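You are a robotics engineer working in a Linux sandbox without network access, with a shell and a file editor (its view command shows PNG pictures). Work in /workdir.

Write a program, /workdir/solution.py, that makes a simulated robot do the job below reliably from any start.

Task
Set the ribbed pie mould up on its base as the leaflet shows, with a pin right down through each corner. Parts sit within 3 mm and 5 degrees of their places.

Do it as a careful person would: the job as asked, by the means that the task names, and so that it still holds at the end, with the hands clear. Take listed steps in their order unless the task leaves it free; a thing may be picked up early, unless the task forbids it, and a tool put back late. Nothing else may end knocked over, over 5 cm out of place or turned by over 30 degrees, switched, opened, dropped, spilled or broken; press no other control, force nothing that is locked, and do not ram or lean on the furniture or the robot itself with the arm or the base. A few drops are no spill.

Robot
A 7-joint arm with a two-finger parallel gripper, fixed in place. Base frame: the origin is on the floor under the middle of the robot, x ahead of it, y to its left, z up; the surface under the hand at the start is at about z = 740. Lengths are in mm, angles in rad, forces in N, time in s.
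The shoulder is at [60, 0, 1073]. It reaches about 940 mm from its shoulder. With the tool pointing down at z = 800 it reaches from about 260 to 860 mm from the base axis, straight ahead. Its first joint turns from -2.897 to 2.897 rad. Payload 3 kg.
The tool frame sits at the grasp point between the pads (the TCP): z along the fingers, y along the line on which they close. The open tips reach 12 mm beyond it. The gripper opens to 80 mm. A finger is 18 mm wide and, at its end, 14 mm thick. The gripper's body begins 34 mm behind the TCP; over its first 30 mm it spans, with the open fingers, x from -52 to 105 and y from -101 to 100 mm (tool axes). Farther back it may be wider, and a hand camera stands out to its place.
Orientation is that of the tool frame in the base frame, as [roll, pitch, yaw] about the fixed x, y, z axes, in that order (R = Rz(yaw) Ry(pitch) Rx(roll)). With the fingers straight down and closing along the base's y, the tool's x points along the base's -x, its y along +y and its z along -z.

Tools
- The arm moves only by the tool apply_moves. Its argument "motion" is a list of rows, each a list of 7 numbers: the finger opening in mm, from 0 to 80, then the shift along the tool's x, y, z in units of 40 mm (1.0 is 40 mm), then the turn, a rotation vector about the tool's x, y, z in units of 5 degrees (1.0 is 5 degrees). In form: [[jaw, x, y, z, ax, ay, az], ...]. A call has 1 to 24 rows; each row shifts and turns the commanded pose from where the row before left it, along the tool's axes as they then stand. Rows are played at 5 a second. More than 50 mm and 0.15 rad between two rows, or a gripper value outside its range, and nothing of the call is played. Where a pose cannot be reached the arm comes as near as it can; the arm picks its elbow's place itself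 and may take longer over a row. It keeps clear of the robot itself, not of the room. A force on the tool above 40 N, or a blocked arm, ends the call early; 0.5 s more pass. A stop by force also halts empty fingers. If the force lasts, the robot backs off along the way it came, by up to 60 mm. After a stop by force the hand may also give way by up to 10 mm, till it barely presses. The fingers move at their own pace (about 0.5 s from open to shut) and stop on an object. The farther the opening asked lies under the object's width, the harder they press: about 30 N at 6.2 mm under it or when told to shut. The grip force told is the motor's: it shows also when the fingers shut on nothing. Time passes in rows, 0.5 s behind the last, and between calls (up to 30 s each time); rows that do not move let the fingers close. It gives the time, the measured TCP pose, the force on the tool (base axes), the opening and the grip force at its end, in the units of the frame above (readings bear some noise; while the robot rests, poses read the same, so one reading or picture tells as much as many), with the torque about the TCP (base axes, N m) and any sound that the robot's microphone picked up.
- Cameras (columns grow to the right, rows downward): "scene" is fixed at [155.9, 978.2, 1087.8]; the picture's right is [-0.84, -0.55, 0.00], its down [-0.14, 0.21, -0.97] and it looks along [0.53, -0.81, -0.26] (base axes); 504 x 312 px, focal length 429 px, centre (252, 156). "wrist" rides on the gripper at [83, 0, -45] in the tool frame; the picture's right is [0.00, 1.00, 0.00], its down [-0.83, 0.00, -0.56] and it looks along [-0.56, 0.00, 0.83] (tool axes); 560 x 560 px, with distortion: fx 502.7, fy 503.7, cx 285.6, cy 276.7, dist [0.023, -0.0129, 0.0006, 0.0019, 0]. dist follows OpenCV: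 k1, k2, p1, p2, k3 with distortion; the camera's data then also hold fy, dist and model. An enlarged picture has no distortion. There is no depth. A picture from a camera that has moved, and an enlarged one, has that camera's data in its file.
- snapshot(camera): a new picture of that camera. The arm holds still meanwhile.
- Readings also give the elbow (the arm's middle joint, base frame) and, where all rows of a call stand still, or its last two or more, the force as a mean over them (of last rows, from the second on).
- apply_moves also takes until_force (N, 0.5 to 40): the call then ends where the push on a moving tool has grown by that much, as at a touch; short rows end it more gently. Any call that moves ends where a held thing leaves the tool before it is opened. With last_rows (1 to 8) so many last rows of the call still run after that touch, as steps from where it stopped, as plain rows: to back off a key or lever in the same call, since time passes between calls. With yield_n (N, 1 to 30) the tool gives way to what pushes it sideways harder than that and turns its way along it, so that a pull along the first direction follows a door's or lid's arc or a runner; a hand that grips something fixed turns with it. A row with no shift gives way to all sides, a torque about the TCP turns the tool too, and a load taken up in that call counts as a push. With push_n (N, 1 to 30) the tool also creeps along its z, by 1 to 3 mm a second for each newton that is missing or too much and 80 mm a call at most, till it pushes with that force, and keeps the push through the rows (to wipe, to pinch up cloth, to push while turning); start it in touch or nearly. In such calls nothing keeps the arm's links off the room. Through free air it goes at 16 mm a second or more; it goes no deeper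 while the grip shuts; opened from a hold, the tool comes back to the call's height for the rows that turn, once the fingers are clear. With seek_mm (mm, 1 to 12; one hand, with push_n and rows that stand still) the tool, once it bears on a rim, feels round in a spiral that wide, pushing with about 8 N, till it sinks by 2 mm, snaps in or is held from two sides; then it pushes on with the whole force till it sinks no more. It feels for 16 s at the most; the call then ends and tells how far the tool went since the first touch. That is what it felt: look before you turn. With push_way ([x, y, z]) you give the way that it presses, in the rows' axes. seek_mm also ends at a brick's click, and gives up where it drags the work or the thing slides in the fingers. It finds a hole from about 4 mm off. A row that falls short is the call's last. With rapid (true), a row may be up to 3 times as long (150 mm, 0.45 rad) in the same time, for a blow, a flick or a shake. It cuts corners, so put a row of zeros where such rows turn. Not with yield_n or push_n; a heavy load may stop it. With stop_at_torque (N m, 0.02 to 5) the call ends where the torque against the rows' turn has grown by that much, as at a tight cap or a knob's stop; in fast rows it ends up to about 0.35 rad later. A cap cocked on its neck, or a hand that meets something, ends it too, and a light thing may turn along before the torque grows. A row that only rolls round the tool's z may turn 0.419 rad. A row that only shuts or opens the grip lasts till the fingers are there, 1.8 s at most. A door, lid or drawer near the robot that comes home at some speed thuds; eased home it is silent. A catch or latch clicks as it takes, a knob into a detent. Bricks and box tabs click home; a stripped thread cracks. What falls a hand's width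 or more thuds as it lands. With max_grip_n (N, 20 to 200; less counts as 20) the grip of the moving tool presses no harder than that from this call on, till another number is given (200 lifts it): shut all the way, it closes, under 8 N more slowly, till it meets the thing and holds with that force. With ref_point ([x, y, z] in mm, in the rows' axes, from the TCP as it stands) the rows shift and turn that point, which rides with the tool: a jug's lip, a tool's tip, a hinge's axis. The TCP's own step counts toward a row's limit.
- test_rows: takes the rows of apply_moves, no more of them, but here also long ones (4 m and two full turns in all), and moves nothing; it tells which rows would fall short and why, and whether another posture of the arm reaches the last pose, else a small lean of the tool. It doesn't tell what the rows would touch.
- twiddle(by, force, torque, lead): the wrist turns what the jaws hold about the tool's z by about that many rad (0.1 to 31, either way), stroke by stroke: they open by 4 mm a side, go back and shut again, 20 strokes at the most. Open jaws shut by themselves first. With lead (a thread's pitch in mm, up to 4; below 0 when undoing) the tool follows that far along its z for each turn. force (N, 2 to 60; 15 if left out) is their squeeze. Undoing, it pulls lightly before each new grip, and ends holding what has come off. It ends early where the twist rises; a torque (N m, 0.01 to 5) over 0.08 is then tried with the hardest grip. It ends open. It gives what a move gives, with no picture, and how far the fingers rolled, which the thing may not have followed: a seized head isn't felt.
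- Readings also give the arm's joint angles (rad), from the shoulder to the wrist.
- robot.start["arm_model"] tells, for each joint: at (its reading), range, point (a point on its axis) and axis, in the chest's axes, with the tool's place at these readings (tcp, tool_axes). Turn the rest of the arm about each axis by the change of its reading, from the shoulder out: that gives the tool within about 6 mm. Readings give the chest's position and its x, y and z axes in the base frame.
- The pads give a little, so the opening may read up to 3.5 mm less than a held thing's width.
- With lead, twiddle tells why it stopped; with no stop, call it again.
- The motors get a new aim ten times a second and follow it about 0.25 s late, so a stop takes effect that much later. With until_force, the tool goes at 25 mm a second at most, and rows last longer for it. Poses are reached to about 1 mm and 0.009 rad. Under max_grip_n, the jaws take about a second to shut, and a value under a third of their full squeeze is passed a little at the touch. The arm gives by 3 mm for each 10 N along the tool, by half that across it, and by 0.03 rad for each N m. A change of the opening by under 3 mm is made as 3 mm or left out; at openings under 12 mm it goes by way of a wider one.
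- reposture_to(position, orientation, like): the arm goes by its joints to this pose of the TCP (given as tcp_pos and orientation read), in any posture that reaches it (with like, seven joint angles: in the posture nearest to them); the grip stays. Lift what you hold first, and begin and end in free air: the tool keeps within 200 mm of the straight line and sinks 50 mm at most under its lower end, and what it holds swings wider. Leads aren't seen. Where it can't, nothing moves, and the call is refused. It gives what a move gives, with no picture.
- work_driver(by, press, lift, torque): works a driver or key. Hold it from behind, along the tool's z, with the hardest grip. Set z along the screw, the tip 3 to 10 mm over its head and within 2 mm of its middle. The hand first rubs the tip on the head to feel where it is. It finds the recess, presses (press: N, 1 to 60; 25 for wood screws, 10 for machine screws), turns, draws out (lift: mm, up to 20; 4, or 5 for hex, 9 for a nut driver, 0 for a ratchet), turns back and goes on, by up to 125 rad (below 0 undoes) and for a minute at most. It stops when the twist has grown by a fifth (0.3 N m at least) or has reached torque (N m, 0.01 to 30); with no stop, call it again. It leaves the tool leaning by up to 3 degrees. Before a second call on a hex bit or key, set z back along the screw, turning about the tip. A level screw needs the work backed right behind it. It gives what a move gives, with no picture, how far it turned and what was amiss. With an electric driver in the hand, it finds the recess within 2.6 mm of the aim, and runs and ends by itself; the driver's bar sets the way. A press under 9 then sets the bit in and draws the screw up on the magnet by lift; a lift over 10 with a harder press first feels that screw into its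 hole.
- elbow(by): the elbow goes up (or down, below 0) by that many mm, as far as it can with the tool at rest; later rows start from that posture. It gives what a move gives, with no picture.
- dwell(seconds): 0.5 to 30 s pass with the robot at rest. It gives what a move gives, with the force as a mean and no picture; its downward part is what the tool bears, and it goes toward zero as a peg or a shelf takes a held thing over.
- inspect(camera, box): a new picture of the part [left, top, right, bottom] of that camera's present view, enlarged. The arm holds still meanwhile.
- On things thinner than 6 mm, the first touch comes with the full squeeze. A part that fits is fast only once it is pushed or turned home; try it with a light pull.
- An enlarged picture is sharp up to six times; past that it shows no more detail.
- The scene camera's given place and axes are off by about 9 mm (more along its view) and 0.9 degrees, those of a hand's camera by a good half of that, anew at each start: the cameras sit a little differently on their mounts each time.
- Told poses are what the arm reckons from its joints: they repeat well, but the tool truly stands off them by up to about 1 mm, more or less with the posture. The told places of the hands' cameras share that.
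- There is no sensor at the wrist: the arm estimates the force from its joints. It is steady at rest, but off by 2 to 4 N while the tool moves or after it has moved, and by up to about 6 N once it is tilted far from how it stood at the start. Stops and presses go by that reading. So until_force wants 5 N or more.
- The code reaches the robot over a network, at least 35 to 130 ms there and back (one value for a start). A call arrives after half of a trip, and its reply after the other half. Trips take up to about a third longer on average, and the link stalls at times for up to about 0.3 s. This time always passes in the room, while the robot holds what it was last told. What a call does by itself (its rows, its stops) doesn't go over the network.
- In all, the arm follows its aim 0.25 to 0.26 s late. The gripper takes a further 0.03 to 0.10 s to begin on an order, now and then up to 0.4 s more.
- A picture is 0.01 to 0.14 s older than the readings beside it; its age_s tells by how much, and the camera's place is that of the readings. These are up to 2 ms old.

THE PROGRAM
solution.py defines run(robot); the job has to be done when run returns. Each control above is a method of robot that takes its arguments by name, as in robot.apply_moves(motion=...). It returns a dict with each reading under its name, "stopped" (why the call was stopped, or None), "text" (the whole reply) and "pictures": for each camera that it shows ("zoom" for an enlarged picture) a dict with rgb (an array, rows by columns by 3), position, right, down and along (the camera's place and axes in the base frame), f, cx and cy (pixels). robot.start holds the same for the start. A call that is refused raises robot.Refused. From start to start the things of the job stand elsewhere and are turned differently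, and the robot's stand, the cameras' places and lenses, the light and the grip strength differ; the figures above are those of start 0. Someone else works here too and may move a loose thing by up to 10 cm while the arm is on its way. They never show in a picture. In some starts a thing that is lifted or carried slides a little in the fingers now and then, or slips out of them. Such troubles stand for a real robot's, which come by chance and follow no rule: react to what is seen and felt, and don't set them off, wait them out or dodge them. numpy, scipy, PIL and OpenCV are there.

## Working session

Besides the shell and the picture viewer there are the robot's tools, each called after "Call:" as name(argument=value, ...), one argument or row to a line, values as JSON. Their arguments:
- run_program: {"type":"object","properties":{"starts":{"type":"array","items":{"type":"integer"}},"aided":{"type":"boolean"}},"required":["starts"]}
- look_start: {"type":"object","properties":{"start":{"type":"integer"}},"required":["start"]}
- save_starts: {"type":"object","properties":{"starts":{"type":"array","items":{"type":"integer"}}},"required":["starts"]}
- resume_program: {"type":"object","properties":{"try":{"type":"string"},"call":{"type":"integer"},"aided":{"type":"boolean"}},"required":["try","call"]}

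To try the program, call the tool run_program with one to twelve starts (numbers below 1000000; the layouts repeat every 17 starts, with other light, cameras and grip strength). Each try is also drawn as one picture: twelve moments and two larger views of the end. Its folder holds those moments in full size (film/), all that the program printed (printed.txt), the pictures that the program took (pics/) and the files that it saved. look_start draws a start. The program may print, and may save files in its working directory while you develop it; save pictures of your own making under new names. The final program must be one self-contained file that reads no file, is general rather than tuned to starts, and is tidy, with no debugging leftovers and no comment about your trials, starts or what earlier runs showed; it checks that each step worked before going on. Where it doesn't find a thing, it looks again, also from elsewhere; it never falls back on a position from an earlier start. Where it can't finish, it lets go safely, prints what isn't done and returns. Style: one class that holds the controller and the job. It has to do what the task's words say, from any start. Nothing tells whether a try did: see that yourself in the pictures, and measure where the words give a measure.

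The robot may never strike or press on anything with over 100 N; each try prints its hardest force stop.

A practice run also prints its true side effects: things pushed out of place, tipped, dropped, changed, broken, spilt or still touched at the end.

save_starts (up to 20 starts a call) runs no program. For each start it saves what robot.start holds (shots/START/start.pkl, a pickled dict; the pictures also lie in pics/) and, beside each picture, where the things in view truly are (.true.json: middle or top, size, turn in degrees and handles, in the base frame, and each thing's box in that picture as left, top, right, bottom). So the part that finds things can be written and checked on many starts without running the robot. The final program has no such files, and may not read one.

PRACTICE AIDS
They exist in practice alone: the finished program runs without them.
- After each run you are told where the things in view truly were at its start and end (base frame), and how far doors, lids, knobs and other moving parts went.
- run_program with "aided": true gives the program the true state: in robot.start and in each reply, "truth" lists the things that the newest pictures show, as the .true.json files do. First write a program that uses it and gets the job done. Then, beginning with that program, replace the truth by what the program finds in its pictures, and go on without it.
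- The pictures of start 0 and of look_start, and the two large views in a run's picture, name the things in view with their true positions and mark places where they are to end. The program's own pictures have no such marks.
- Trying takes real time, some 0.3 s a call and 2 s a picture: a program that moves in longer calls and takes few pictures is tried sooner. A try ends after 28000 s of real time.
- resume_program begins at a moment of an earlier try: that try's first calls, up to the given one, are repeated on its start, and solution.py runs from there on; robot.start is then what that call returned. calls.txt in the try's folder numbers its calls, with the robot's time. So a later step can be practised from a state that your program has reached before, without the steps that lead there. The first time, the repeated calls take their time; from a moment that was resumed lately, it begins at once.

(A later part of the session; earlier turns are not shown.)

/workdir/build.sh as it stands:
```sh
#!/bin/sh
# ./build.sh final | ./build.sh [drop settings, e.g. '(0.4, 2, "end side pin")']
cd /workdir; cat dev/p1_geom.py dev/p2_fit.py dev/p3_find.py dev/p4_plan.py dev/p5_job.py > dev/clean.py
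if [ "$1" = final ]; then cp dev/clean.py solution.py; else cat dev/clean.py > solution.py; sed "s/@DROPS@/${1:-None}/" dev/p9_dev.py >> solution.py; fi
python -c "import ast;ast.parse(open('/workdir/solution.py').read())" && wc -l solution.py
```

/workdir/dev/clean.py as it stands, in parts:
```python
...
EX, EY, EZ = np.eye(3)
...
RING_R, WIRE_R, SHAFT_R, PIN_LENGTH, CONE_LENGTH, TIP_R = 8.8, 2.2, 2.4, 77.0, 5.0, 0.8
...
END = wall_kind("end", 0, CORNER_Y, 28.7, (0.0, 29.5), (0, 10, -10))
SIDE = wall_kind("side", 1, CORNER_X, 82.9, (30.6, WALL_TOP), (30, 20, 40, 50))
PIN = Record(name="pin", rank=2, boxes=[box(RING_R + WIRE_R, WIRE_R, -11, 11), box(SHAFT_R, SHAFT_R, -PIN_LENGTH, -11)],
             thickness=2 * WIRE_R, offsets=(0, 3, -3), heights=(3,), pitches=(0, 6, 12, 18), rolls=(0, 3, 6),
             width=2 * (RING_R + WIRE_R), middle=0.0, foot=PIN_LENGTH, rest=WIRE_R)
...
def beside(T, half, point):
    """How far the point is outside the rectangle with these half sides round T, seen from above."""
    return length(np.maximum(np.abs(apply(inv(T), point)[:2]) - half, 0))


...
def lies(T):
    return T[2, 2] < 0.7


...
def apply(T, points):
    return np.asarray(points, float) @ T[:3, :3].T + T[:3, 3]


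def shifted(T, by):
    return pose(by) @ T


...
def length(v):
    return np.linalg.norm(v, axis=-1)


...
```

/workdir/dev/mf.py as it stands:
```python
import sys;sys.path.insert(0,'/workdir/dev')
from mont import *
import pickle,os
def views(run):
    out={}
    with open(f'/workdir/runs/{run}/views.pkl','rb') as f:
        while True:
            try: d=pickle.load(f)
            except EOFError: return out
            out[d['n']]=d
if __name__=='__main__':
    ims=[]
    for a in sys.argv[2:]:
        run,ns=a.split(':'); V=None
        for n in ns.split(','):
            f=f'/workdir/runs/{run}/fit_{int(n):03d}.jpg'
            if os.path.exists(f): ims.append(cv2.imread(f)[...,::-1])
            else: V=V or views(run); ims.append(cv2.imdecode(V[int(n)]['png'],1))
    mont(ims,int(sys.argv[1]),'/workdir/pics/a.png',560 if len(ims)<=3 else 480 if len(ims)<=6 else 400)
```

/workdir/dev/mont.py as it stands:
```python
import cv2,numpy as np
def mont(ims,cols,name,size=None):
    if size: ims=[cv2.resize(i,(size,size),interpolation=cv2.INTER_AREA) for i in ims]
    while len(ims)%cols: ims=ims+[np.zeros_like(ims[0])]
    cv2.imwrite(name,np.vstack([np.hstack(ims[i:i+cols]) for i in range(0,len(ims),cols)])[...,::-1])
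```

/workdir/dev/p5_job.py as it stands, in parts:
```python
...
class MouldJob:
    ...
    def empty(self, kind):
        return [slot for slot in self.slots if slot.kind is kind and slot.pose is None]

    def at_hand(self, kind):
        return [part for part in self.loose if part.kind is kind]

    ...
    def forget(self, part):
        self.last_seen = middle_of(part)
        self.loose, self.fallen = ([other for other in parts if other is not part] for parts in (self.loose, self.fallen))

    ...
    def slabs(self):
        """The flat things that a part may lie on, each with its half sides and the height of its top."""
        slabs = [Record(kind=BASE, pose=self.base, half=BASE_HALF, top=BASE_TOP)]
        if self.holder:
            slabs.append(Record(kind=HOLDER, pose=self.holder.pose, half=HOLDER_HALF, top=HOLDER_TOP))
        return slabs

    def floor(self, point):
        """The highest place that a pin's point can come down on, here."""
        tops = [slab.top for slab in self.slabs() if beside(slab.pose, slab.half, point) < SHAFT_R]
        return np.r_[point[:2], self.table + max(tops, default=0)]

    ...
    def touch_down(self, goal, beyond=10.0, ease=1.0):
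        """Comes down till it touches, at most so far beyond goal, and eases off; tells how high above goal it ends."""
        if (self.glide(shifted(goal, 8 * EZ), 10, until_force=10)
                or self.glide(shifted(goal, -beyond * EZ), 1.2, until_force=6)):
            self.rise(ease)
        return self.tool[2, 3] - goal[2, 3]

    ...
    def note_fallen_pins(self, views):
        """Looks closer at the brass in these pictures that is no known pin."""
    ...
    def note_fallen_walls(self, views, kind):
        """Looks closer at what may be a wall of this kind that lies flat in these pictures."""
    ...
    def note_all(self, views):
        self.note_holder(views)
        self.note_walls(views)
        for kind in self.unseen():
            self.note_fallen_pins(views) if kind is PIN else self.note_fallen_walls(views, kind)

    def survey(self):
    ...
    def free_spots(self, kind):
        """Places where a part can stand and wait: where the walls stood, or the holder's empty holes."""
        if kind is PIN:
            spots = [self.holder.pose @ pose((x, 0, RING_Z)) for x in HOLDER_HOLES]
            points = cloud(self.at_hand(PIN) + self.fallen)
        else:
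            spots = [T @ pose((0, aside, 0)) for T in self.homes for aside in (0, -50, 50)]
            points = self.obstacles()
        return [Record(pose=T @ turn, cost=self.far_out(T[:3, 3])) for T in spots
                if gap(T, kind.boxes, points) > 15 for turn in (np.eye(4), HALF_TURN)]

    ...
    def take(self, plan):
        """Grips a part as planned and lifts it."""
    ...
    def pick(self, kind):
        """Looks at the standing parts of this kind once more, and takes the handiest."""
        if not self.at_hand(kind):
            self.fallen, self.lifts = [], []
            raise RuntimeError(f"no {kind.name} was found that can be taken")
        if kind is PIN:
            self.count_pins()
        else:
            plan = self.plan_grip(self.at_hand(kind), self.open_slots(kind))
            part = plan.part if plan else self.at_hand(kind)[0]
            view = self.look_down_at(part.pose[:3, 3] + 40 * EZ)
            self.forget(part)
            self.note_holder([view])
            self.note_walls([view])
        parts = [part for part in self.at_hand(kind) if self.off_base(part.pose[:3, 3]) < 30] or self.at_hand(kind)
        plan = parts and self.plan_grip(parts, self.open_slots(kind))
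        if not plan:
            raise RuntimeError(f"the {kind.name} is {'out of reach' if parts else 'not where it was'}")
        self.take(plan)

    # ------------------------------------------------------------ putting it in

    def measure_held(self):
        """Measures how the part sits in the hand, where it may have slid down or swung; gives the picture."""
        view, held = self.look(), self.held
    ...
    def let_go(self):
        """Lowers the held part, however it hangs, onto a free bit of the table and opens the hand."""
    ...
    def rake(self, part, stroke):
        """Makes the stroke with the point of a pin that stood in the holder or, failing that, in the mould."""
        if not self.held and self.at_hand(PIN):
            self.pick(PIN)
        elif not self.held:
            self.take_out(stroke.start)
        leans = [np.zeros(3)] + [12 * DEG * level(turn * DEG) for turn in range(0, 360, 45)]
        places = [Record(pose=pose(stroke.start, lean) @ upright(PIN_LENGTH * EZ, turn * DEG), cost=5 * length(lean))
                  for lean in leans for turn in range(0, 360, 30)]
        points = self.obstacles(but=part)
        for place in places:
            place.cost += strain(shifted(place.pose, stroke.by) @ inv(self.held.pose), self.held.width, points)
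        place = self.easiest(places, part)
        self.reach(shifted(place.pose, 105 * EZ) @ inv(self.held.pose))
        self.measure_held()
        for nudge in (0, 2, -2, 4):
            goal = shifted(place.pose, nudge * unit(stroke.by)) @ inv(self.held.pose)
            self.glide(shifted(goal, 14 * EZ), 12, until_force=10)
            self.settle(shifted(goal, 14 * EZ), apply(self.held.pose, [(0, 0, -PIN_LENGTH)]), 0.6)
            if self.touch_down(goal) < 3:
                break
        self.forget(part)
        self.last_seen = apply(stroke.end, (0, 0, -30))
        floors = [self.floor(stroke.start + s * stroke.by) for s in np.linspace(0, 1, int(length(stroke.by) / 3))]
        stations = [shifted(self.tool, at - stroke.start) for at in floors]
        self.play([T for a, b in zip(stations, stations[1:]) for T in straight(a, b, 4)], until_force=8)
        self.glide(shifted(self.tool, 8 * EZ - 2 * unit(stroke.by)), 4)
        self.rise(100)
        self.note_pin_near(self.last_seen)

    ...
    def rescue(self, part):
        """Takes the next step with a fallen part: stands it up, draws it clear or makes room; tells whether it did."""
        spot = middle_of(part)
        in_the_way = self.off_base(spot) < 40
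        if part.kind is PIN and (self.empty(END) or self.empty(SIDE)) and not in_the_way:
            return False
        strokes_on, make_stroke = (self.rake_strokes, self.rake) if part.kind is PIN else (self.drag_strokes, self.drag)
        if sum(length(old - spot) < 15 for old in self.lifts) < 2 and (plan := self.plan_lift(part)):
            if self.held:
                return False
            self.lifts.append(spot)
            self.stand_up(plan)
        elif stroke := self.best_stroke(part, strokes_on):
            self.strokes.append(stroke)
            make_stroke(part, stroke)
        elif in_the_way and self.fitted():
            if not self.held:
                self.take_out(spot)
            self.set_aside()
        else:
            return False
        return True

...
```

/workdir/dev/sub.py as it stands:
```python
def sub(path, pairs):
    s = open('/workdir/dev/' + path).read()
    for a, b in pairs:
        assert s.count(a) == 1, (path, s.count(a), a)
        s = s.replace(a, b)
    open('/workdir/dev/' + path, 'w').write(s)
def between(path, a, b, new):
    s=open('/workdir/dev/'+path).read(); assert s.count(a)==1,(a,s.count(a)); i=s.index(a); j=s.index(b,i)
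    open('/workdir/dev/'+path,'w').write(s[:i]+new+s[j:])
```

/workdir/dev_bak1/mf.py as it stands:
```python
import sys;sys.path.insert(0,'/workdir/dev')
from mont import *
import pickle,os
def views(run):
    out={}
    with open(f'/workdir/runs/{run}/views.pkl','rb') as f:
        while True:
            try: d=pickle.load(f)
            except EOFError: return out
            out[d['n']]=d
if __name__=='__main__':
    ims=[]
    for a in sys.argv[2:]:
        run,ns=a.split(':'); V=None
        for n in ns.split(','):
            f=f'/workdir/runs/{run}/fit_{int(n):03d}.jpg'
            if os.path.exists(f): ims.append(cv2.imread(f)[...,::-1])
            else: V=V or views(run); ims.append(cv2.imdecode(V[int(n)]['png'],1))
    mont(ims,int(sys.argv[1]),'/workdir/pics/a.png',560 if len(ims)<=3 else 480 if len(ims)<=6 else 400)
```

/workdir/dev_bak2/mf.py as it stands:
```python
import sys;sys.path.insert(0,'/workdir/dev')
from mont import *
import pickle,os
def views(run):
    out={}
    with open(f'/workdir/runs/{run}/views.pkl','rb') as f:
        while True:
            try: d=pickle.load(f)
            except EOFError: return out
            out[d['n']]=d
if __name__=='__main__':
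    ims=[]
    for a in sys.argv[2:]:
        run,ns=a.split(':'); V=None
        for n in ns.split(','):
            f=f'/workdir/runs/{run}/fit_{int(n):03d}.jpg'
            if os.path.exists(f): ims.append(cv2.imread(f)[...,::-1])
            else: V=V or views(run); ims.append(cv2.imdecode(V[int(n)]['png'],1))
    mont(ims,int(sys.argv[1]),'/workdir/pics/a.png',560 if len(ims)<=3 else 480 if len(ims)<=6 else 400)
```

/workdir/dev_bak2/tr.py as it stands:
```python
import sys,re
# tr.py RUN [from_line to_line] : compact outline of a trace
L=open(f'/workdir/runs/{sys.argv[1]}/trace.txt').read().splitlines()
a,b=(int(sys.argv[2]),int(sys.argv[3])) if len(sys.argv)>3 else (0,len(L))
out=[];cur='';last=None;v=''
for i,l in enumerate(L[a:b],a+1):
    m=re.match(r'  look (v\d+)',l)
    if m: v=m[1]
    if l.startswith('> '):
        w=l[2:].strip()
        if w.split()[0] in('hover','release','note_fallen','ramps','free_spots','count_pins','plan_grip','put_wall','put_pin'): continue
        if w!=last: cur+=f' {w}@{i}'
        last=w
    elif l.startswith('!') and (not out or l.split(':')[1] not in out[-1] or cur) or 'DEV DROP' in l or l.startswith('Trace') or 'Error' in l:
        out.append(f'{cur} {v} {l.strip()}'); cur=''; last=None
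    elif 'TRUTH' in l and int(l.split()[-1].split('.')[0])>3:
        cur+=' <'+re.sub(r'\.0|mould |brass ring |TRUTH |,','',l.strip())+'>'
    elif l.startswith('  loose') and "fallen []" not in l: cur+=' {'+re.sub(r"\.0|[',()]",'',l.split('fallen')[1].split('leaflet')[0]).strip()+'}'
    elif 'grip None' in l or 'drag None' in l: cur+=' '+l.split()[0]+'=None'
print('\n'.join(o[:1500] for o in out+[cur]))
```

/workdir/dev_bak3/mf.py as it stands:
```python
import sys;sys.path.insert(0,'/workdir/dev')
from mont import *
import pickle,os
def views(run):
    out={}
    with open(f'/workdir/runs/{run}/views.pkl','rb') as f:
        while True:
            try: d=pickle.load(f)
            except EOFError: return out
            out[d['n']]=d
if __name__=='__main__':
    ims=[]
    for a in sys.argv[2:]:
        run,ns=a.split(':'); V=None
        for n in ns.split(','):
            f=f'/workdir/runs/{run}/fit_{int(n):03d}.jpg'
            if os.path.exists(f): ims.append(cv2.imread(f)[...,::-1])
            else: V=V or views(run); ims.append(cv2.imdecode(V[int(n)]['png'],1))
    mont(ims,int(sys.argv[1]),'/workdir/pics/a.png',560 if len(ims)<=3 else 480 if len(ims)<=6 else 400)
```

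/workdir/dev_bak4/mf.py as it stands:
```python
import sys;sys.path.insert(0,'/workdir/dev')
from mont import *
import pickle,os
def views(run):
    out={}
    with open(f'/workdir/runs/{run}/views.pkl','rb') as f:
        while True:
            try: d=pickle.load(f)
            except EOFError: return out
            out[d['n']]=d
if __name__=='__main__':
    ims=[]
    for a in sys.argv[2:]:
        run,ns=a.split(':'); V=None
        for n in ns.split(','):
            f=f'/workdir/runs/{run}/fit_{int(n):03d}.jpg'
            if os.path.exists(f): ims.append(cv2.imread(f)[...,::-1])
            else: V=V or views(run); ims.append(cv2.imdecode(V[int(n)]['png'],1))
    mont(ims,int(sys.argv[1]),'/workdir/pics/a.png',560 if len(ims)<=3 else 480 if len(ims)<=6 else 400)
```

```bash
cd /workdir && grep -n "STOP" runs/030_start1/trace.txt | grep -v "changed by as much\|held thing" | cut -c1-250; sed -n 536,548p runs/030_start1/trace.txt | cut -c1-200;  sed -n 610,626p runs/030_start1/trace.txt | cut -c1-200; sed -n 566,578p runs/030_start13/trace.txt | cut -c1-200; python dev/mf.py 3 030_start1:66,76,77
```

```text
936:  #398 t730.3 jaws<take rows 3 [810.1, 167.0, 825.9] F [0.1, -0.8, 1.2] op 4.5 q [0.1, 1.0, 0.2, 1.1, -0.2, 1.0, -1.5] STOP stopped in row 1: the force on the tool passed its limit at  
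   fit measure_held v72 point_outline sup 0.90 n 39 d [0.0, -0.02, -1.79] [0.22, 0.0, -0.0] eff 0.1
   fit measure_held v72 point_outline sup 0.97 n 39 d [-0.03, -0.01, -0.04] [0.09, 0.46, -0.0] eff 0.1
  #229 t389.6 glide<rake rows 8 [577.6, 242.8, 841.2] F [-1.3, -0.5, 0.2] op 4.5 q [0.4, 0.4, 0.1, 2.1, -0.0, 0.6, -1.6]  
  #230 t390.8 settle<settle rows 3 [577.6, 242.0, 841.6] F [-1.7, -0.8, -1.4] op 4.5 q [0.4, 0.4, 0.1, 2.1, -0.0, 0.6, -1.6]  
   settled [[0.09, -0.56, 0.36]]
  #231 t391.7 glide<touch_down rows 1 [576.7, 242.2, 835.2] F [-1.4, -0.9, -0.4] op 4.5 q [0.4, 0.4, 0.1, 2.1, -0.0, 0.6, -1.6]  
  #232 t394.3 glide<touch_down rows 15 [577.6, 242.6, 827.3] F [-1.5, -0.4, 1.7] op 4.5 q [0.4, 0.5, 0.1, 2.1, -0.0, 0.5, -1.6] STOP stopped in row 10: the force on the tool changed by as much  
  #233 t395.1 glide<rise rows 1 [577.6, 242.3, 828.5] F [-1.8, -0.1, 0.2] op 4.5 q [0.4, 0.5, 0.1, 2.1, -0.0, 0.5, -1.6]  
  #234 t397.4 rake<rescue rows 24 [579.2, 225.9, 827.6] F [-0.8, 0.8, 0.5] op 4.5 q [0.3, 0.4, 0.1, 2.2, -0.0, 0.5, -1.7] STOP stopped in row 8: the force on the tool changed by as much a 
  #235 t398.6 glide<rake rows 3 [579.0, 228.3, 835.5] F [-0.1, 0.5, -0.6] op 4.5 q [0.3, 0.4, 0.1, 2.2, -0.0, 0.6, -1.7]  
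  #236 t400.2 glide<rise rows 5 [578.8, 228.9, 936.1] F [-0.5, 0.6, -1.7] op 4.5 q [0.3, 0.2, 0.1, 2.1, -0.0, 0.8, -1.7]  
> look_round 
  #237 t405.7 travel<look_from rows 24 [579.5, 121.8, 963.6] F [-0.1, 0.4, -0.1] op 4.5 q [0.2, 0.1, -0.1, 2.3, 0.5, 0.8, 0.6]  
  #262 t463.2 travel<reach rows 10 [581.7, 228.0, 931.7] F [-0.6, -0.2, 1.8] op 4.5 q [0.1, 0.3, 0.3, 2.1, -0.1, 0.8, -1.6]  
  look v80 #263
   inhand truth-est [0.2, 0.1, 0.7] tilt 0 yaw -0.4
   fit measure_held v80 point_outline sup 0.90 n 39 d [0.0, 0.02, -0.86] [0.2, -0.0, 0.0] eff 0.0
   fit measure_held v80 point_outline sup 0.91 n 39 d [-0.03, 0.0, -0.03] [0.23, 0.35, -0.0] eff 0.1
  #264 t467.7 glide<rake rows 8 [580.9, 228.6, 841.5] F [0.0, -0.8, -0.6] op 4.5 q [0.2, 0.4, 0.2, 2.2, -0.2, 0.6, -1.6]  
  #265 t468.9 settle<settle rows 3 [582.4, 227.7, 841.1] F [-0.8, -0.5, 1.0] op 4.5 q [0.2, 0.4, 0.2, 2.1, -0.2, 0.6, -1.6]  
   settled [[0.34, -0.28, -0.12]]
  #266 t469.7 glide<touch_down rows 1 [581.7, 228.3, 835.2] F [-0.4, -0.4, 0.7] op 4.5 q [0.2, 0.4, 0.2, 2.1, -0.2, 0.6, -1.6]  
  #267 t472.2 glide<touch_down rows 15 [582.0, 228.2, 827.7] F [-1.1, 0.1, 2.0] op 4.5 q [0.2, 0.5, 0.2, 2.1, -0.2, 0.6, -1.6] STOP stopped in row 9: the force on the tool changed by as much a 
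  #268 t473.0 glide<rise rows 1 [581.9, 227.9, 828.8] F [-0.6, 0.4, 0.5] op 4.5 q [0.2, 0.5, 0.2, 2.1, -0.2, 0.6, -1.6]  
  #269 t474.2 rake<rescue rows 24 [582.4, 227.3, 827.5] F [-0.9, 0.8, 0.5] op 4.5 q [0.2, 0.5, 0.2, 2.1, -0.2, 0.6, -1.6] STOP stopped in row 3: the force on the tool changed by as much a 
  #270 t475.4 glide<rake rows 3 [581.5, 229.3, 835.4] F [0.1, -0.2, -2.0] op 4.5 q [0.2, 0.4, 0.2, 2.1, -0.2, 0.6, -1.6]  
  #271 t477.0 glide<rise rows 5 [580.9, 229.3, 935.5] F [-0.8, -0.2, -1.4] op 4.5 q [0.1, 0.2, 0.3, 2.1, -0.1, 0.8, -1.6]  
> look_round 
  #272 t482.5 travel<look_from rows 24 [594.9, 141.8, 964.5] F [-2.9, 0.4, -0.3] op 4.5 q [0.1, 0.1, 0.1, 2.2, 0.4, 0.8, 0.6]  
  #273 t484.4 travel<look_from rows 6 [596.1, 118.9, 964.3] F [-0.8, -1.7, 0.0] op 4.5 q [0.1, 0.1, 0.0, 2.2, 0.6, 0.8, 1.2]  
  #257 t444.9 glide<rise rows 4 [559.0, 330.2, 930.9] F [0.6, -0.8, -0.8] op 20.7 q [0.7, 0.3, -0.1, 2.0, 0.0, 0.8, 1.1]  
  loose [('side', [583.0, 47.0, 770.0]), ('pin', [735.0, 58.0, 822.0]), ('pin', [760.0, 95.0, 822.0]), ('pin', [685.0, -19.0, 822.0])] fallen [] leaflet True
> set_aside
> free_spots pin
  n 2 cpu 0.0
> let_go
  #258 t447.5 travel<reach rows 10 [643.4, 484.5, 909.6] F [1.0, -2.3, 0.6] op 20.7 q [0.6, 0.8, 0.1, 1.2, -0.1, 1.1, 0.1]  
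  #259 t452.9 glide<rise rows 24 [644.3, 484.6, 824.9] F [0.0, -1.2, 0.7] op 20.7 q [0.6, 1.0, 0.1, 1.2, -0.1, 1.0, 0.1] STOP stopped in row 24: the force on the tool changed by as much  
> release
  #260 t454.3 jaws<release rows 3 [643.6, 484.0, 825.0] F [0.2, -1.8, 0.2] op 33.7 q [0.6, 1.0, 0.1, 1.2, -0.1, 1.0, 0.1]  
  #261 t455.5 glide<rise rows 3 [643.5, 484.1, 855.3] F [0.8, -1.4, -0.4] op 33.7 q [0.6, 0.9, 0.1, 1.2, -0.1, 1.0, 0.1]  
  #262 t456.4 glide<rise rows 2 [643.3, 484.1, 904.7] F [-1.2, -0.8, -1.4] op 33.7 q [0.6, 0.9, 0.1, 1.2, -0.1, 1.1, 0.1]  
> seek
```

View /workdir/pics/a.png

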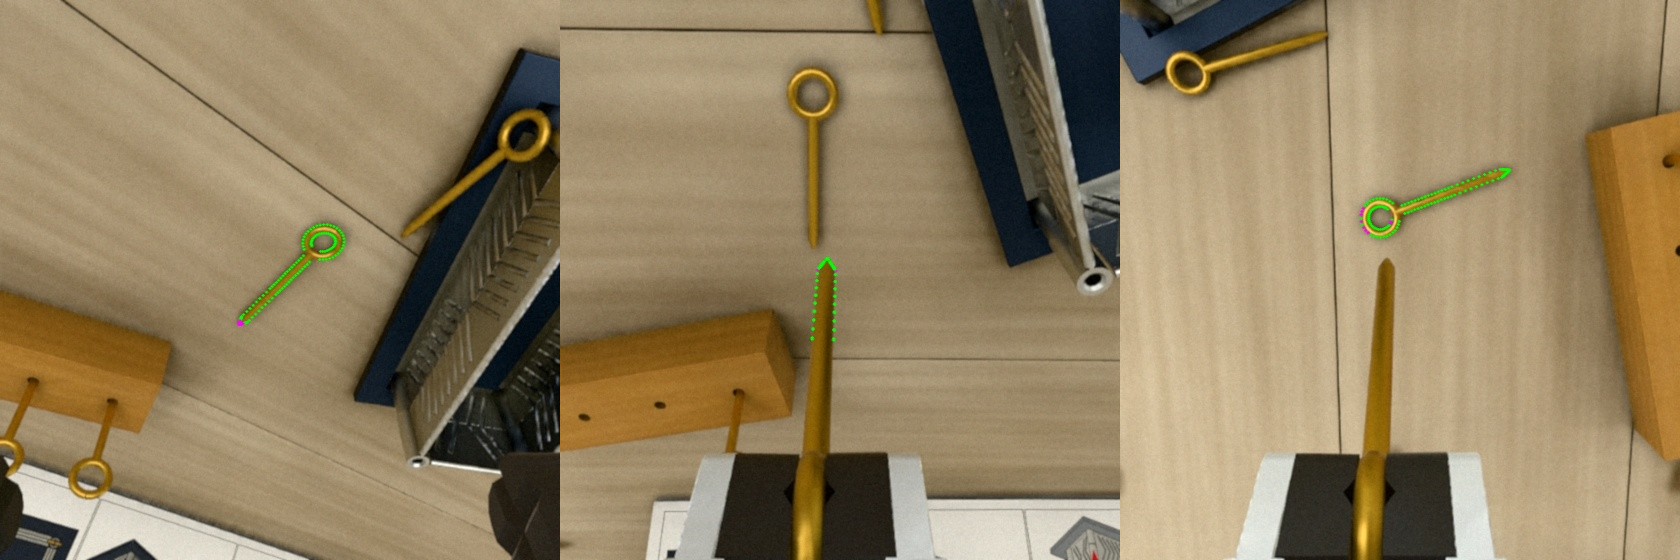

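```bash
cd /workdir && sed -n 913,945p runs/030_start1/trace.txt | cut -c1-200; n=$(sed -n 925,936p runs/030_start1/trace.txt | grep -o "look v[0-9]*" | tail -2 | tr -dc '0-9\n' | paste -sd,); m=$(sed -n 913,925p runs/030_start1/trace.txt | grep -o "look v[0-9]*" | tail -1 | tr -dc '0-9'); python dev/mf.py 3 030_start1:$m,$n
```

```text
  seat [-0.13, 0.5, 0.33] 0.84 tilt [0.0, 0.0]
  seat [0.35, -1.21, -0.64] 0.31 tilt [0.0, 0.0]
> pick pin
> count_pins
  #389 t718.6 travel<look_from rows 16 [740.9, 75.7, 999.9] F [-1.7, 0.9, 0.2] op 79.5 q [0.4, 0.5, -0.4, 1.6, 0.2, 1.1, -0.2]  
  look v103 #391
   fit ring_at v103 ring_outline sup 0.00 n 62 d [-0.0, 0.0, 0.0] [0.0, 0.0, -0.0] eff 0.0
   fit ring_at v103 ring_outline sup 0.00 n 62 d [-0.0, 0.0, 0.0] [0.0, 0.0, -0.0] eff 0.0
   fit ring_at v103 ring_outline sup 0.00 n 62 d [-0.0, 0.0, 0.0] [0.0, 0.0, -0.0] eff 0.0
   fit ring_at v103 ring_outline sup 0.73 n 62 d [1.05, -1.73, 0.09] [0.0, 0.0, -0.34] eff 0.9
> plan_grip  
  grip ([810.0, 168.0, 825.0], [0.0, 0.0, 3.0], 'lean', [-1.0, -0.0, 0.0], 'reach', 32.93, 'op', 24.4) cpu 0.3
> take 
  #392 t724.2 travel<reach rows 15 [810.2, 168.3, 915.5] F [-0.4, -0.2, 0.0] op 24.2 q [0.1, 0.9, 0.2, 1.1, -0.2, 1.2, -1.5]  
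  look v104 #393
   fit track_holder v104 box_outline sup 0.87 n 49 d [-0.53, 0.39, 0.06] [0.0, 0.0, -0.08] eff 0.1
  #394 t727.4 glide<take rows 6 [809.7, 167.6, 854.2] F [-1.1, -0.1, 2.1] op 24.2 q [0.1, 1.0, 0.2, 1.1, -0.2, 1.0, -1.5]  
  look v105 #395
   fit track_holder v105 box_outline sup 0.96 n 51 d [0.05, -0.19, 0.22] [0.0, 0.0, 0.05] eff 0.1
  #396 t729.3 glide<take rows 3 [809.8, 167.2, 825.7] F [0.7, -0.9, 1.8] op 24.2 q [0.1, 1.0, 0.2, 1.1, -0.2, 1.0, -1.5]  
  look v106 #397
   fit track_holder v106 box_outline sup 0.95 n 53 d [-0.29, -0.07, -0.06] [0.0, 0.0, 0.06] eff 0.0
   settled [[-0.46, -0.05, 0.71]]
  #398 t730.3 jaws<take rows 3 [810.1, 167.0, 825.9] F [0.1, -0.8, 1.2] op 4.5 q [0.1, 1.0, 0.2, 1.1, -0.2, 1.0, -1.5] STOP stopped in row 1: the force on the tool passed its limit at  
  #399 t731.7 glide<take rows 4 [809.9, 167.7, 861.4] F [-0.8, -0.5, -1.6] op 4.5 q [0.1, 1.0, 0.2, 1.1, -0.2, 1.1, -1.5]  
  #400 t733.1 glide<take rows 3 [810.1, 168.6, 932.2] F [-0.3, -1.7, -0.5] op 4.5 q [0.1, 0.9, 0.2, 1.1, -0.2, 1.2, -1.5]  
> put_pin
> hover 
  #401 t736.0 travel<reach rows 11 [714.7, 318.5, 923.9] F [-0.5, -0.9, -0.1] op 4.5 q [0.4, 0.7, 0.0, 1.4, -0.0, 1.0, 0.0]  
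  look v107 #402
   inhand truth-est [0.6, 0.4, 0.8] tilt 1 yaw 0.1
   fit measure_held v107 point_outline sup 0.94 n 39 d [0.0, 0.01, 0.59] [0.0, -0.0, -0.0] eff 0.0
   fit measure_held v107 point_outline sup 0.94 n 39 d [0.02, 0.0, 0.01] [-0.01, -0.25, -0.0] eff 0.0
```

View /workdir/pics/a.png

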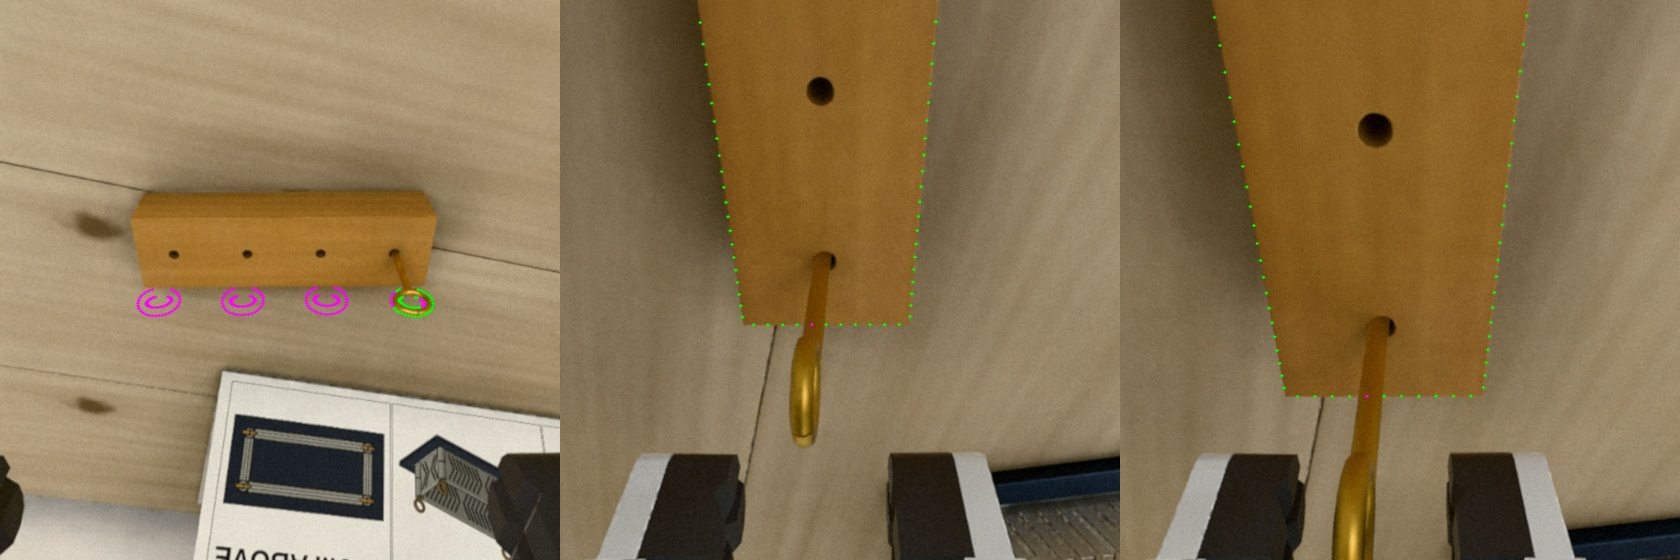

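```bash
cd /workdir && grep -H "passed its limit\|blocked" runs/*/trace.txt | cut -c1-130 | tail -20; ls runs | wc -l; grep -c "jaws<take" runs/*/trace.txt | awk -F: '{s+=$2} END {print s}'; grep -n "^398\|^ *398" runs/030_start1/calls.txt | cut -c1-400
```

```text
runs/027_start34/trace.txt:  #210 t334.9 jaws<take rows 3 [685.7, 19.0, 827.2] F [-2.0, 2.0, 0.1] op 4.8 q [-0.0, 0.6, 0.0, 1.9, -
runs/027_start38/trace.txt:  #237 t414.3 glide<take rows 4 [684.4, 57.7, 847.2] F [0.2, 0.1, -0.4] op 0.0 q [0.2, 0.5, -0.1, 1.9, 
runs/030_start1/trace.txt:  #398 t730.3 jaws<take rows 3 [810.1, 167.0, 825.9] F [0.1, -0.8, 1.2] op 4.5 q [0.1, 1.0, 0.2, 1.1, -0
89
580
398:398 730.3 s apply_moves
```

```bash
cd /workdir/dev && python - <<'EOF'
exec(open('/workdir/dev/sub.py').read())
sub('p5_job.py',[
('''    def floor(self, point):
        """The highest place that a pin's point can come down on, here."""
        tops = [slab.top for slab in self.slabs() if beside(slab.pose, slab.half, point) < SHAFT_R]''',
'''    def floor(self, point, margin=SHAFT_R):
        """The highest place that a pin's point can come down on, within this margin of the point."""
        tops = [slab.top for slab in self.slabs() if beside(slab.pose, slab.half, point) < margin]'''),
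('''            if self.touch_down(goal) < 3:
                break
        self.forget(part)
        self.last_seen = apply(stroke.end, (0, 0, -30))
        floors = [self.floor(stroke.start + s * stroke.by) for s in np.linspace(0, 1, int(length(stroke.by) / 3))]
        stations = [shifted(self.tool, at - stroke.start) for at in floors]
''','''            if (above := self.touch_down(goal, ease=1.3)) < 3.3:
                break
        self.forget(part)
        self.last_seen = apply(stroke.end, (0, 0, -30))
        stations = []
        for share in np.linspace(0, 1, int(length(stroke.by) / 3)):
            step = self.floor(stroke.start + share * stroke.by, 6)[2] - stroke.start[2] - min(0, above)
            stations.append(shifted(self.tool, share * stroke.by + step * (step < -4) * EZ))
'''),
('''        self.take(plan)
        if not lies(plan.part.pose):
            return
''','''        self.take(plan)
        if not lies(plan.part.pose):
            return
        if kind is PIN and self.lacks_walls():
            return self.let_go()
'''),
('if part.kind is PIN and (self.empty(END) or self.empty(SIDE)) and not in_the_way:','if part.kind is PIN and self.lacks_walls() and not in_the_way:'),
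('''    def at_hand(self, kind):''','''    def lacks_walls(self):
        return bool(self.empty(END) or self.empty(SIDE))

    def at_hand(self, kind):'''),
('''            self.note_fallen_pins(views) if kind is PIN else self.note_fallen_walls(views, kind)
''','''            if kind is PIN:
                self.note_fallen_pins(views)
            else:
                self.note_fallen_walls(views, kind)
'''),
])
EOF
cd ..; ./build.sh '(0.55, 2, "end side")'; python dev/names.py
```

```text
2058 solution.py
undefined []
unused ['_', '__init__']
self undefined set() unused {'run', '__init__'}
long lines [651, 1016, 1836]
```

Call:
run_program(
  starts=[0,1,2,3,5],
  aided=true,
)

```text
start 0: the program ran to its end; ended at 460 s after 280 calls; force stops 0; side effects: none; picture: runs/031_start0/film.png
truly, at the start (base frame, mm): mould base middle [560.0, 241.0, 744.0], turned -21.0 degrees; mould end middle [440.0, 73.0, 771.0], turned -92.0 degrees; mould side middle [533.0, 512.0, 771.0], turned -56.0 degrees; mould end middle [580.0, 19.0, 771.0], turned -94.0 degrees; mould side middle [705.0, 503.0, 771.0], turned -89.0 degrees; brass ring pin middle [675.0, 61.0, 790.0], turned -77.0 degrees; brass ring pin middle [686.0, 18.0, 790.0], turned -77.0 degrees; brass ring pin middle [695.0, -26.0, 790.0], turned -77.0 degrees; brass ring pin middle [706.0, -70.0, 790.0], turned -77.0 degrees
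truly, at the end (base frame, mm): mould base middle [560.0, 241.0, 744.0], turned -21.0 degrees; mould end middle [476.0, 274.0, 774.0], turned -110.0 degrees; mould side middle [573.0, 275.0, 774.0], turned -21.0 degrees; mould end middle [645.0, 210.0, 774.0], turned 69.0 degrees; mould side middle [547.0, 208.0, 774.0], turned -21.0 degrees; brass ring pin middle [463.0, 240.0, 787.0], turned -21.0 degrees; brass ring pin middle [631.0, 176.0, 787.0], turned -21.0 degrees; brass ring pin middle [657.0, 243.0, 787.0], turned -21.0 degrees; brass ring pin middle [489.0, 307.0, 787.0], turned 159.0 degrees; pin holder middle [689.0, -5.0, 758.0], turned -77.0 degrees; leaflet middle [884.0, 286.0, 873.0], turned -99.0 degrees
Setback: the end slipped out of the fingers.
The mould is set up.
SCORE 8/8 worst [1.6, 1.0, 2.0]
dev drops 2

start 1: the program ran to its end; ended at 444 s after 248 calls; force stops 0; side effects: none; picture: runs/031_start1/film.png
truly, at the start (base frame, mm): mould base middle [619.0, 313.0, 744.0], turned -155.0 degrees; mould end middle [695.0, 57.0, 771.0], turned -92.0 degrees; mould side middle [533.0, 570.0, 771.0], turned -88.0 degrees; mould end middle [556.0, 115.0, 771.0], turned -51.0 degrees; mould side middle [677.0, 538.0, 771.0], turned -85.0 degrees; brass ring pin middle [810.0, 168.0, 790.0], turned -77.0 degrees; brass ring pin middle [821.0, 124.0, 790.0], turned -77.0 degrees; brass ring pin middle [830.0, 80.0, 790.0], turned -77.0 degrees; brass ring pin middle [841.0, 36.0, 790.0], turned -77.0 degrees
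truly, at the end (base frame, mm): mould base middle [619.0, 313.0, 744.0], turned -155.0 degrees; mould end middle [718.0, 271.0, 776.0], turned -79.0 degrees; mould side middle [533.0, 570.0, 771.0], turned -88.0 degrees; mould end middle [537.0, 276.0, 774.0], turned -66.0 degrees; mould side middle [677.0, 538.0, 771.0], turned -85.0 degrees; brass ring pin middle [810.0, 168.0, 790.0], turned -77.0 degrees; brass ring pin middle [821.0, 124.0, 790.0], turned -77.0 degrees; brass ring pin middle [830.0, 80.0, 790.0], turned -77.0 degrees; brass ring pin middle [841.0, 36.0, 790.0], turned -77.0 degrees; pin holder middle [825.0, 101.0, 758.0], turned -77.0 degrees; leaflet middle [1056.0, 293.0, 873.0], turned -89.0 degrees
Setback: the end slipped out of the fingers.
Setback: the end is not where it was.
Setback: the end is not where it was.
Setback: the end is not where it was.
Setback: the end is not where it was.
Setback: the end is not where it was.
Setback: the end is not where it was.
Setback: the end is not where it was.
Setback: the end is not where it was.
Setback: the end is not where it was.
Setback: the end is not where it was.
Setback: the end is not where it was.
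Setback: the end is not where it was.
Setback: the end is not where it was.
Setback: the end is not where it was.
Setback: the end is not where it was.
Not done: 1 end(s), 2 side(s), 4 pin(s) not in place.
SCORE 1/8 worst [308.9, 78.0, 8.0]
dev drops 2

start 2: the program ran to its end; ended at 433 s after 279 calls; force stops 0; side effects: none; picture: runs/031_start2/film.png
truly, at the start (base frame, mm): mould base middle [620.0, 324.0, 744.0], turned 177.0 degrees; mould end middle [536.0, 180.0, 771.0], turned -123.0 degrees; mould side middle [455.0, 500.0, 771.0], turned -54.0 degrees; mould end middle [555.0, 60.0, 771.0], turned -64.0 degrees; mould side middle [683.0, 592.0, 771.0], turned -113.0 degrees; brass ring pin middle [676.0, 153.0, 790.0], turned -78.0 degrees; brass ring pin middle [686.0, 109.0, 790.0], turned -78.0 degrees; brass ring pin middle [695.0, 65.0, 790.0], turned -78.0 degrees; brass ring pin middle [706.0, 22.0, 790.0], turned -78.0 degrees; pin holder middle [690.0, 86.0, 758.0], turned -78.0 degrees
truly, at the end (base frame, mm): mould base middle [620.0, 324.0, 744.0], turned 177.0 degrees; mould end middle [710.0, 318.0, 774.0], turned -93.0 degrees; mould side middle [622.0, 360.0, 774.0], turned 176.0 degrees; mould end middle [530.0, 329.0, 774.0], turned 88.0 degrees; mould side middle [619.0, 288.0, 774.0], turned -3.0 degrees; brass ring pin middle [711.0, 355.0, 787.0], turned -4.0 degrees; brass ring pin middle [529.0, 293.0, 787.0], turned -3.0 degrees; brass ring pin middle [532.0, 366.0, 787.0], turned -3.0 degrees; brass ring pin middle [709.0, 283.0, 787.0], turned -3.0 degrees; pin holder middle [690.0, 88.0, 758.0], turned -78.0 degrees; leaflet middle [943.0, 361.0, 873.0], turned -102.0 degrees
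Setback: the side slipped out of the fingers.
The mould is set up.
SCORE 8/8 worst [1.3, 1.0, 2.0]
dev drops 2

start 3: the program ran to its end; ended at 1339 s after 801 calls; force stops 0; side effects: pm end1 is still touched; picture: runs/031_start3/film.png
truly, at the start (base frame, mm): mould base middle [556.0, 213.0, 744.0], turned 155.0 degrees; mould end middle [524.0, 46.0, 771.0], turned -84.0 degrees; mould side middle [616.0, 490.0, 771.0], turned -96.0 degrees; mould end middle [471.0, -18.0, 771.0], turned -73.0 degrees; mould side middle [766.0, 329.0, 771.0], turned -70.0 degrees; brass ring pin middle [676.0, 16.0, 790.0], turned -64.0 degrees; brass ring pin middle [696.0, -25.0, 790.0], turned -64.0 degrees; brass ring pin middle [715.0, -66.0, 790.0], turned -64.0 degrees; brass ring pin middle [735.0, -106.0, 790.0], turned -64.0 degrees
truly, at the end (base frame, mm): mould base middle [555.0, 212.0, 744.0], turned 155.0 degrees; mould side middle [616.0, 490.0, 771.0], turned -96.0 degrees; mould end middle [525.0, 46.0, 771.0], turned -84.0 degrees; mould side middle [766.0, 329.0, 771.0], turned -70.0 degrees; brass ring pin middle [676.0, 16.0, 790.0], turned -64.0 degrees; brass ring pin middle [696.0, -25.0, 790.0], turned -64.0 degrees; brass ring pin middle [715.0, -66.0, 790.0], turned -64.0 degrees; brass ring pin middle [735.0, -106.0, 790.0], turned -64.0 degrees; pin holder middle [705.0, -46.0, 758.0], turned -64.0 degrees
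Setback: the end slipped out of the fingers.
Setback: the end slipped out of the fingers.
Setback: the end is not where it was.
EXC KeyError('dev call cap')
SCORE 0/8 worst [272.2, 71.0, 95.0]
dev drops 2

start 5: the program ran to its end; ended at 1116 s after 561 calls; force stops 0; side effects: none; picture: runs/031_start5/film.png
truly, at the start (base frame, mm): mould base middle [542.0, 292.0, 744.0], turned 134.0 degrees; mould end middle [502.0, 79.0, 771.0], turned -98.0 degrees; mould side middle [557.0, 590.0, 771.0], turned -105.0 degrees; mould end middle [647.0, 69.0, 771.0], turned -86.0 degrees; mould side middle [645.0, 601.0, 771.0], turned -84.0 degrees; brass ring pin middle [779.0, 129.0, 790.0], turned -117.0 degrees; brass ring pin middle [759.0, 89.0, 790.0], turned -117.0 degrees; brass ring pin middle [738.0, 49.0, 790.0], turned -117.0 degrees; brass ring pin middle [718.0, 9.0, 790.0], turned -117.0 degrees; pin holder middle [747.0, 69.0, 758.0], turned -117.0 degrees
truly, at the end (base frame, mm): mould base middle [543.0, 292.0, 744.0], turned 134.0 degrees; mould end middle [605.0, 226.0, 774.0], turned -136.0 degrees; mould side middle [557.0, 590.0, 771.0], turned -105.0 degrees; mould end middle [489.0, 198.0, 746.0], turned -41.0 degrees; mould side middle [645.0, 601.0, 771.0], turned -84.0 degrees; brass ring pin middle [759.0, 89.0, 790.0], turned -117.0 degrees; brass ring pin middle [738.0, 49.0, 790.0], turned -117.0 degrees; pin holder middle [747.0, 69.0, 758.0], turned -117.0 degrees
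Setback: the end slipped out of the fingers.
Setback: the end is not where it was.
Setback: no end was found that can be taken.
Setback: no end was found that can be taken.
Setback: no end was found that can be taken.
Setback: no end was found that can be taken.
Setback: no end was found that can be taken.
Setback: no end was found that can be taken.
Setback: no end was found that can be taken.
Setback: no end was found that can be taken.
Setback: no end was found that can be taken.
Setback: no end was found that can be taken.
Setback: no end was found that can be taken.
Setback: no end was found that can be taken.
Setback: no end was found that can be taken.
Setback: no end was found that can be taken.
Not done: 1 end(s), 2 side(s), 4 pin(s) not in place.
SCORE 1/8 worst [294.0, 85.0, 91.0]
dev drops 2
```

```bash
cd /workdir && for s in 0 1 2 3 5; do echo "== $s"; python dev/tr.py 031_start$s | head -8 | cut -c1-800; done
```

```text
== 0
 calibrate@1 seek@55 survey@56 pick end@77 take@84 v21 ** DEV DROP at row 3
 v21 ! take: the end slipped out of the fingers
 regroup@100 check@103 seek@110 pick end@114 take@121 v29 ** DEV DROP at row 0
 check@182 pick end@189 take@196 check@236 pick side@246 take@253 check@300 pick side@312 take@319 check@367 pick pin@381 take@391 check@435 pick pin@452 take@462 check@509 pick pin@527 take@537 check@585 pick pin@605 take@615 check@660
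== 1
 calibrate@1 seek@55 survey@56 pick end@77 take@84 check@129 pick end@137 take@144 v28 ** DEV DROP at row 6
 v28 ! hover: the end slipped out of the fingers
 regroup@165 check@168 <end [718 271 776] -79 8> seek@177 pick end@181 take@188 v32 ! take: the end is not where it was
 regroup@194 check@197 seek@206 pick end@210 take@217 v36 ! take: the end is not where it was
 regroup@223 check@226 seek@235 pick end@239 take@246 v40 ! take: the end is not where it was
 regroup@252 check@255 seek@264 pick end@268 take@275 v44 ! take: the end is not where it was
 regroup@281 check@284 seek@293 pick end@297 take@304 v48 ! take: the end is not where it was
 regroup@310 check@313 seek@322 pick end@326 take@333 v52 ! take: the end is not where it was
== 2
 calibrate@1 seek@55 survey@56 pick end@77 take@84 v22 ** DEV DROP at row 3
 check@130 pick end@137 take@144 check@191 pick side@201 take@208 v36 ** DEV DROP at row 0
 v36 ! put_wall: the side slipped out of the fingers
 regroup@233 check@236 seek@247 pick side@251 take@258 check@304 pick side@316 take@323 check@373 pick pin@387 take@397 check@440 pick pin@456 take@466 check@509 pick pin@527 take@537 check@581 pick pin@601 take@611 check@657
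== 3
 calibrate@1 seek@55 survey@56 pick end@77 take@84 v22 ** DEV DROP at row 2
 v22 ! put_wall: the end slipped out of the fingers
 regroup@109 check@112 <end [607 189 750] -115 90> seek@119 {[end [607 190 749]]} grip=None drag=None pick end@144 take@151 v31 ** DEV DROP at row 5
 v31 ! hover: the end slipped out of the fingers
 regroup@172 check@175 <end [486 143 775] -101 7> {[end [607 190 749]]} seek@182 {[end [607 190 749]]} grip=None drag=None pick end@192 take@199 v37 ! take: the end is not where it was
 regroup@211 check@214 {[end [607 190 749]]} seek@220 {[end [607 190 749]]} grip=None drag=None pick end@230 take@237 check@279 grip=None drag=None take_out@293 take@298 set_aside@314 grip=None drag=None pick end@334 take@341 check@410 <end [600 193 752] -115 95> grip=None drag=None take_out@425 take@430 set_aside@444 grip=None drag=None pick end@464 take@471 check@515 grip=None drag=None take_out@528 take@533 set_aside@549 grip=None drag=None pick end@569 take@576 check@626 grip=None drag=None take_out@639 take@644 set_aside@659 grip=None drag=None pick end@679 take@686 check@727 grip=None drag=None take_out@740 take@745 set_aside@760 grip=None drag=None pick end@780 take@787 check@829 grip=None drag=None take_out@842 take@847 set_aside@861 grip=None drag=None pick end@881 take@888 check@
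 v209 if s.calls > 800: raise KeyError('dev call cap')
 v209 KeyError: 'dev call cap'
== 5
 calibrate@1 seek@55 survey@56 pick end@77 take@85 v23 ** DEV DROP at row 1
 check@146 pick end@153 take@160 v29 ** DEV DROP at row 1
 v29 ! take: the end slipped out of the fingers
 regroup@177 check@180 <end [604 64 746] -88 91> seek@189 {[end [605 63 746]]} stand_up@212 take@213 swing_up@242 pick end@249 <end [489 198 746] -41 91> v37 ! pick: the end is not where it was
 regroup@257 check@258 seek@266 {[end [489 198 746]]} grip=None drag=None pick end@291 v42 ! pick: no end was found that can be taken
 regroup@293 check@294 seek@302 survey@303 {[end [489 198 746]]} {[end [489 198 746]]} grip=None drag=None pick end@390 v55 ! pick: no end was found that can be taken
 regroup@392 check@393 seek@401 survey@402 {[end [489 198 746]]} {[end [489 198 746]]} grip=None drag=None pick end@488 v68 ! pick: no end was found that can be taken
 regroup@490 check@491 seek@499 survey@500 {[end [489 198 746]]} {[end [489 198 746]]} grip=None drag=None pick end@585 v81 ! pick: no end was found that can be taken
```

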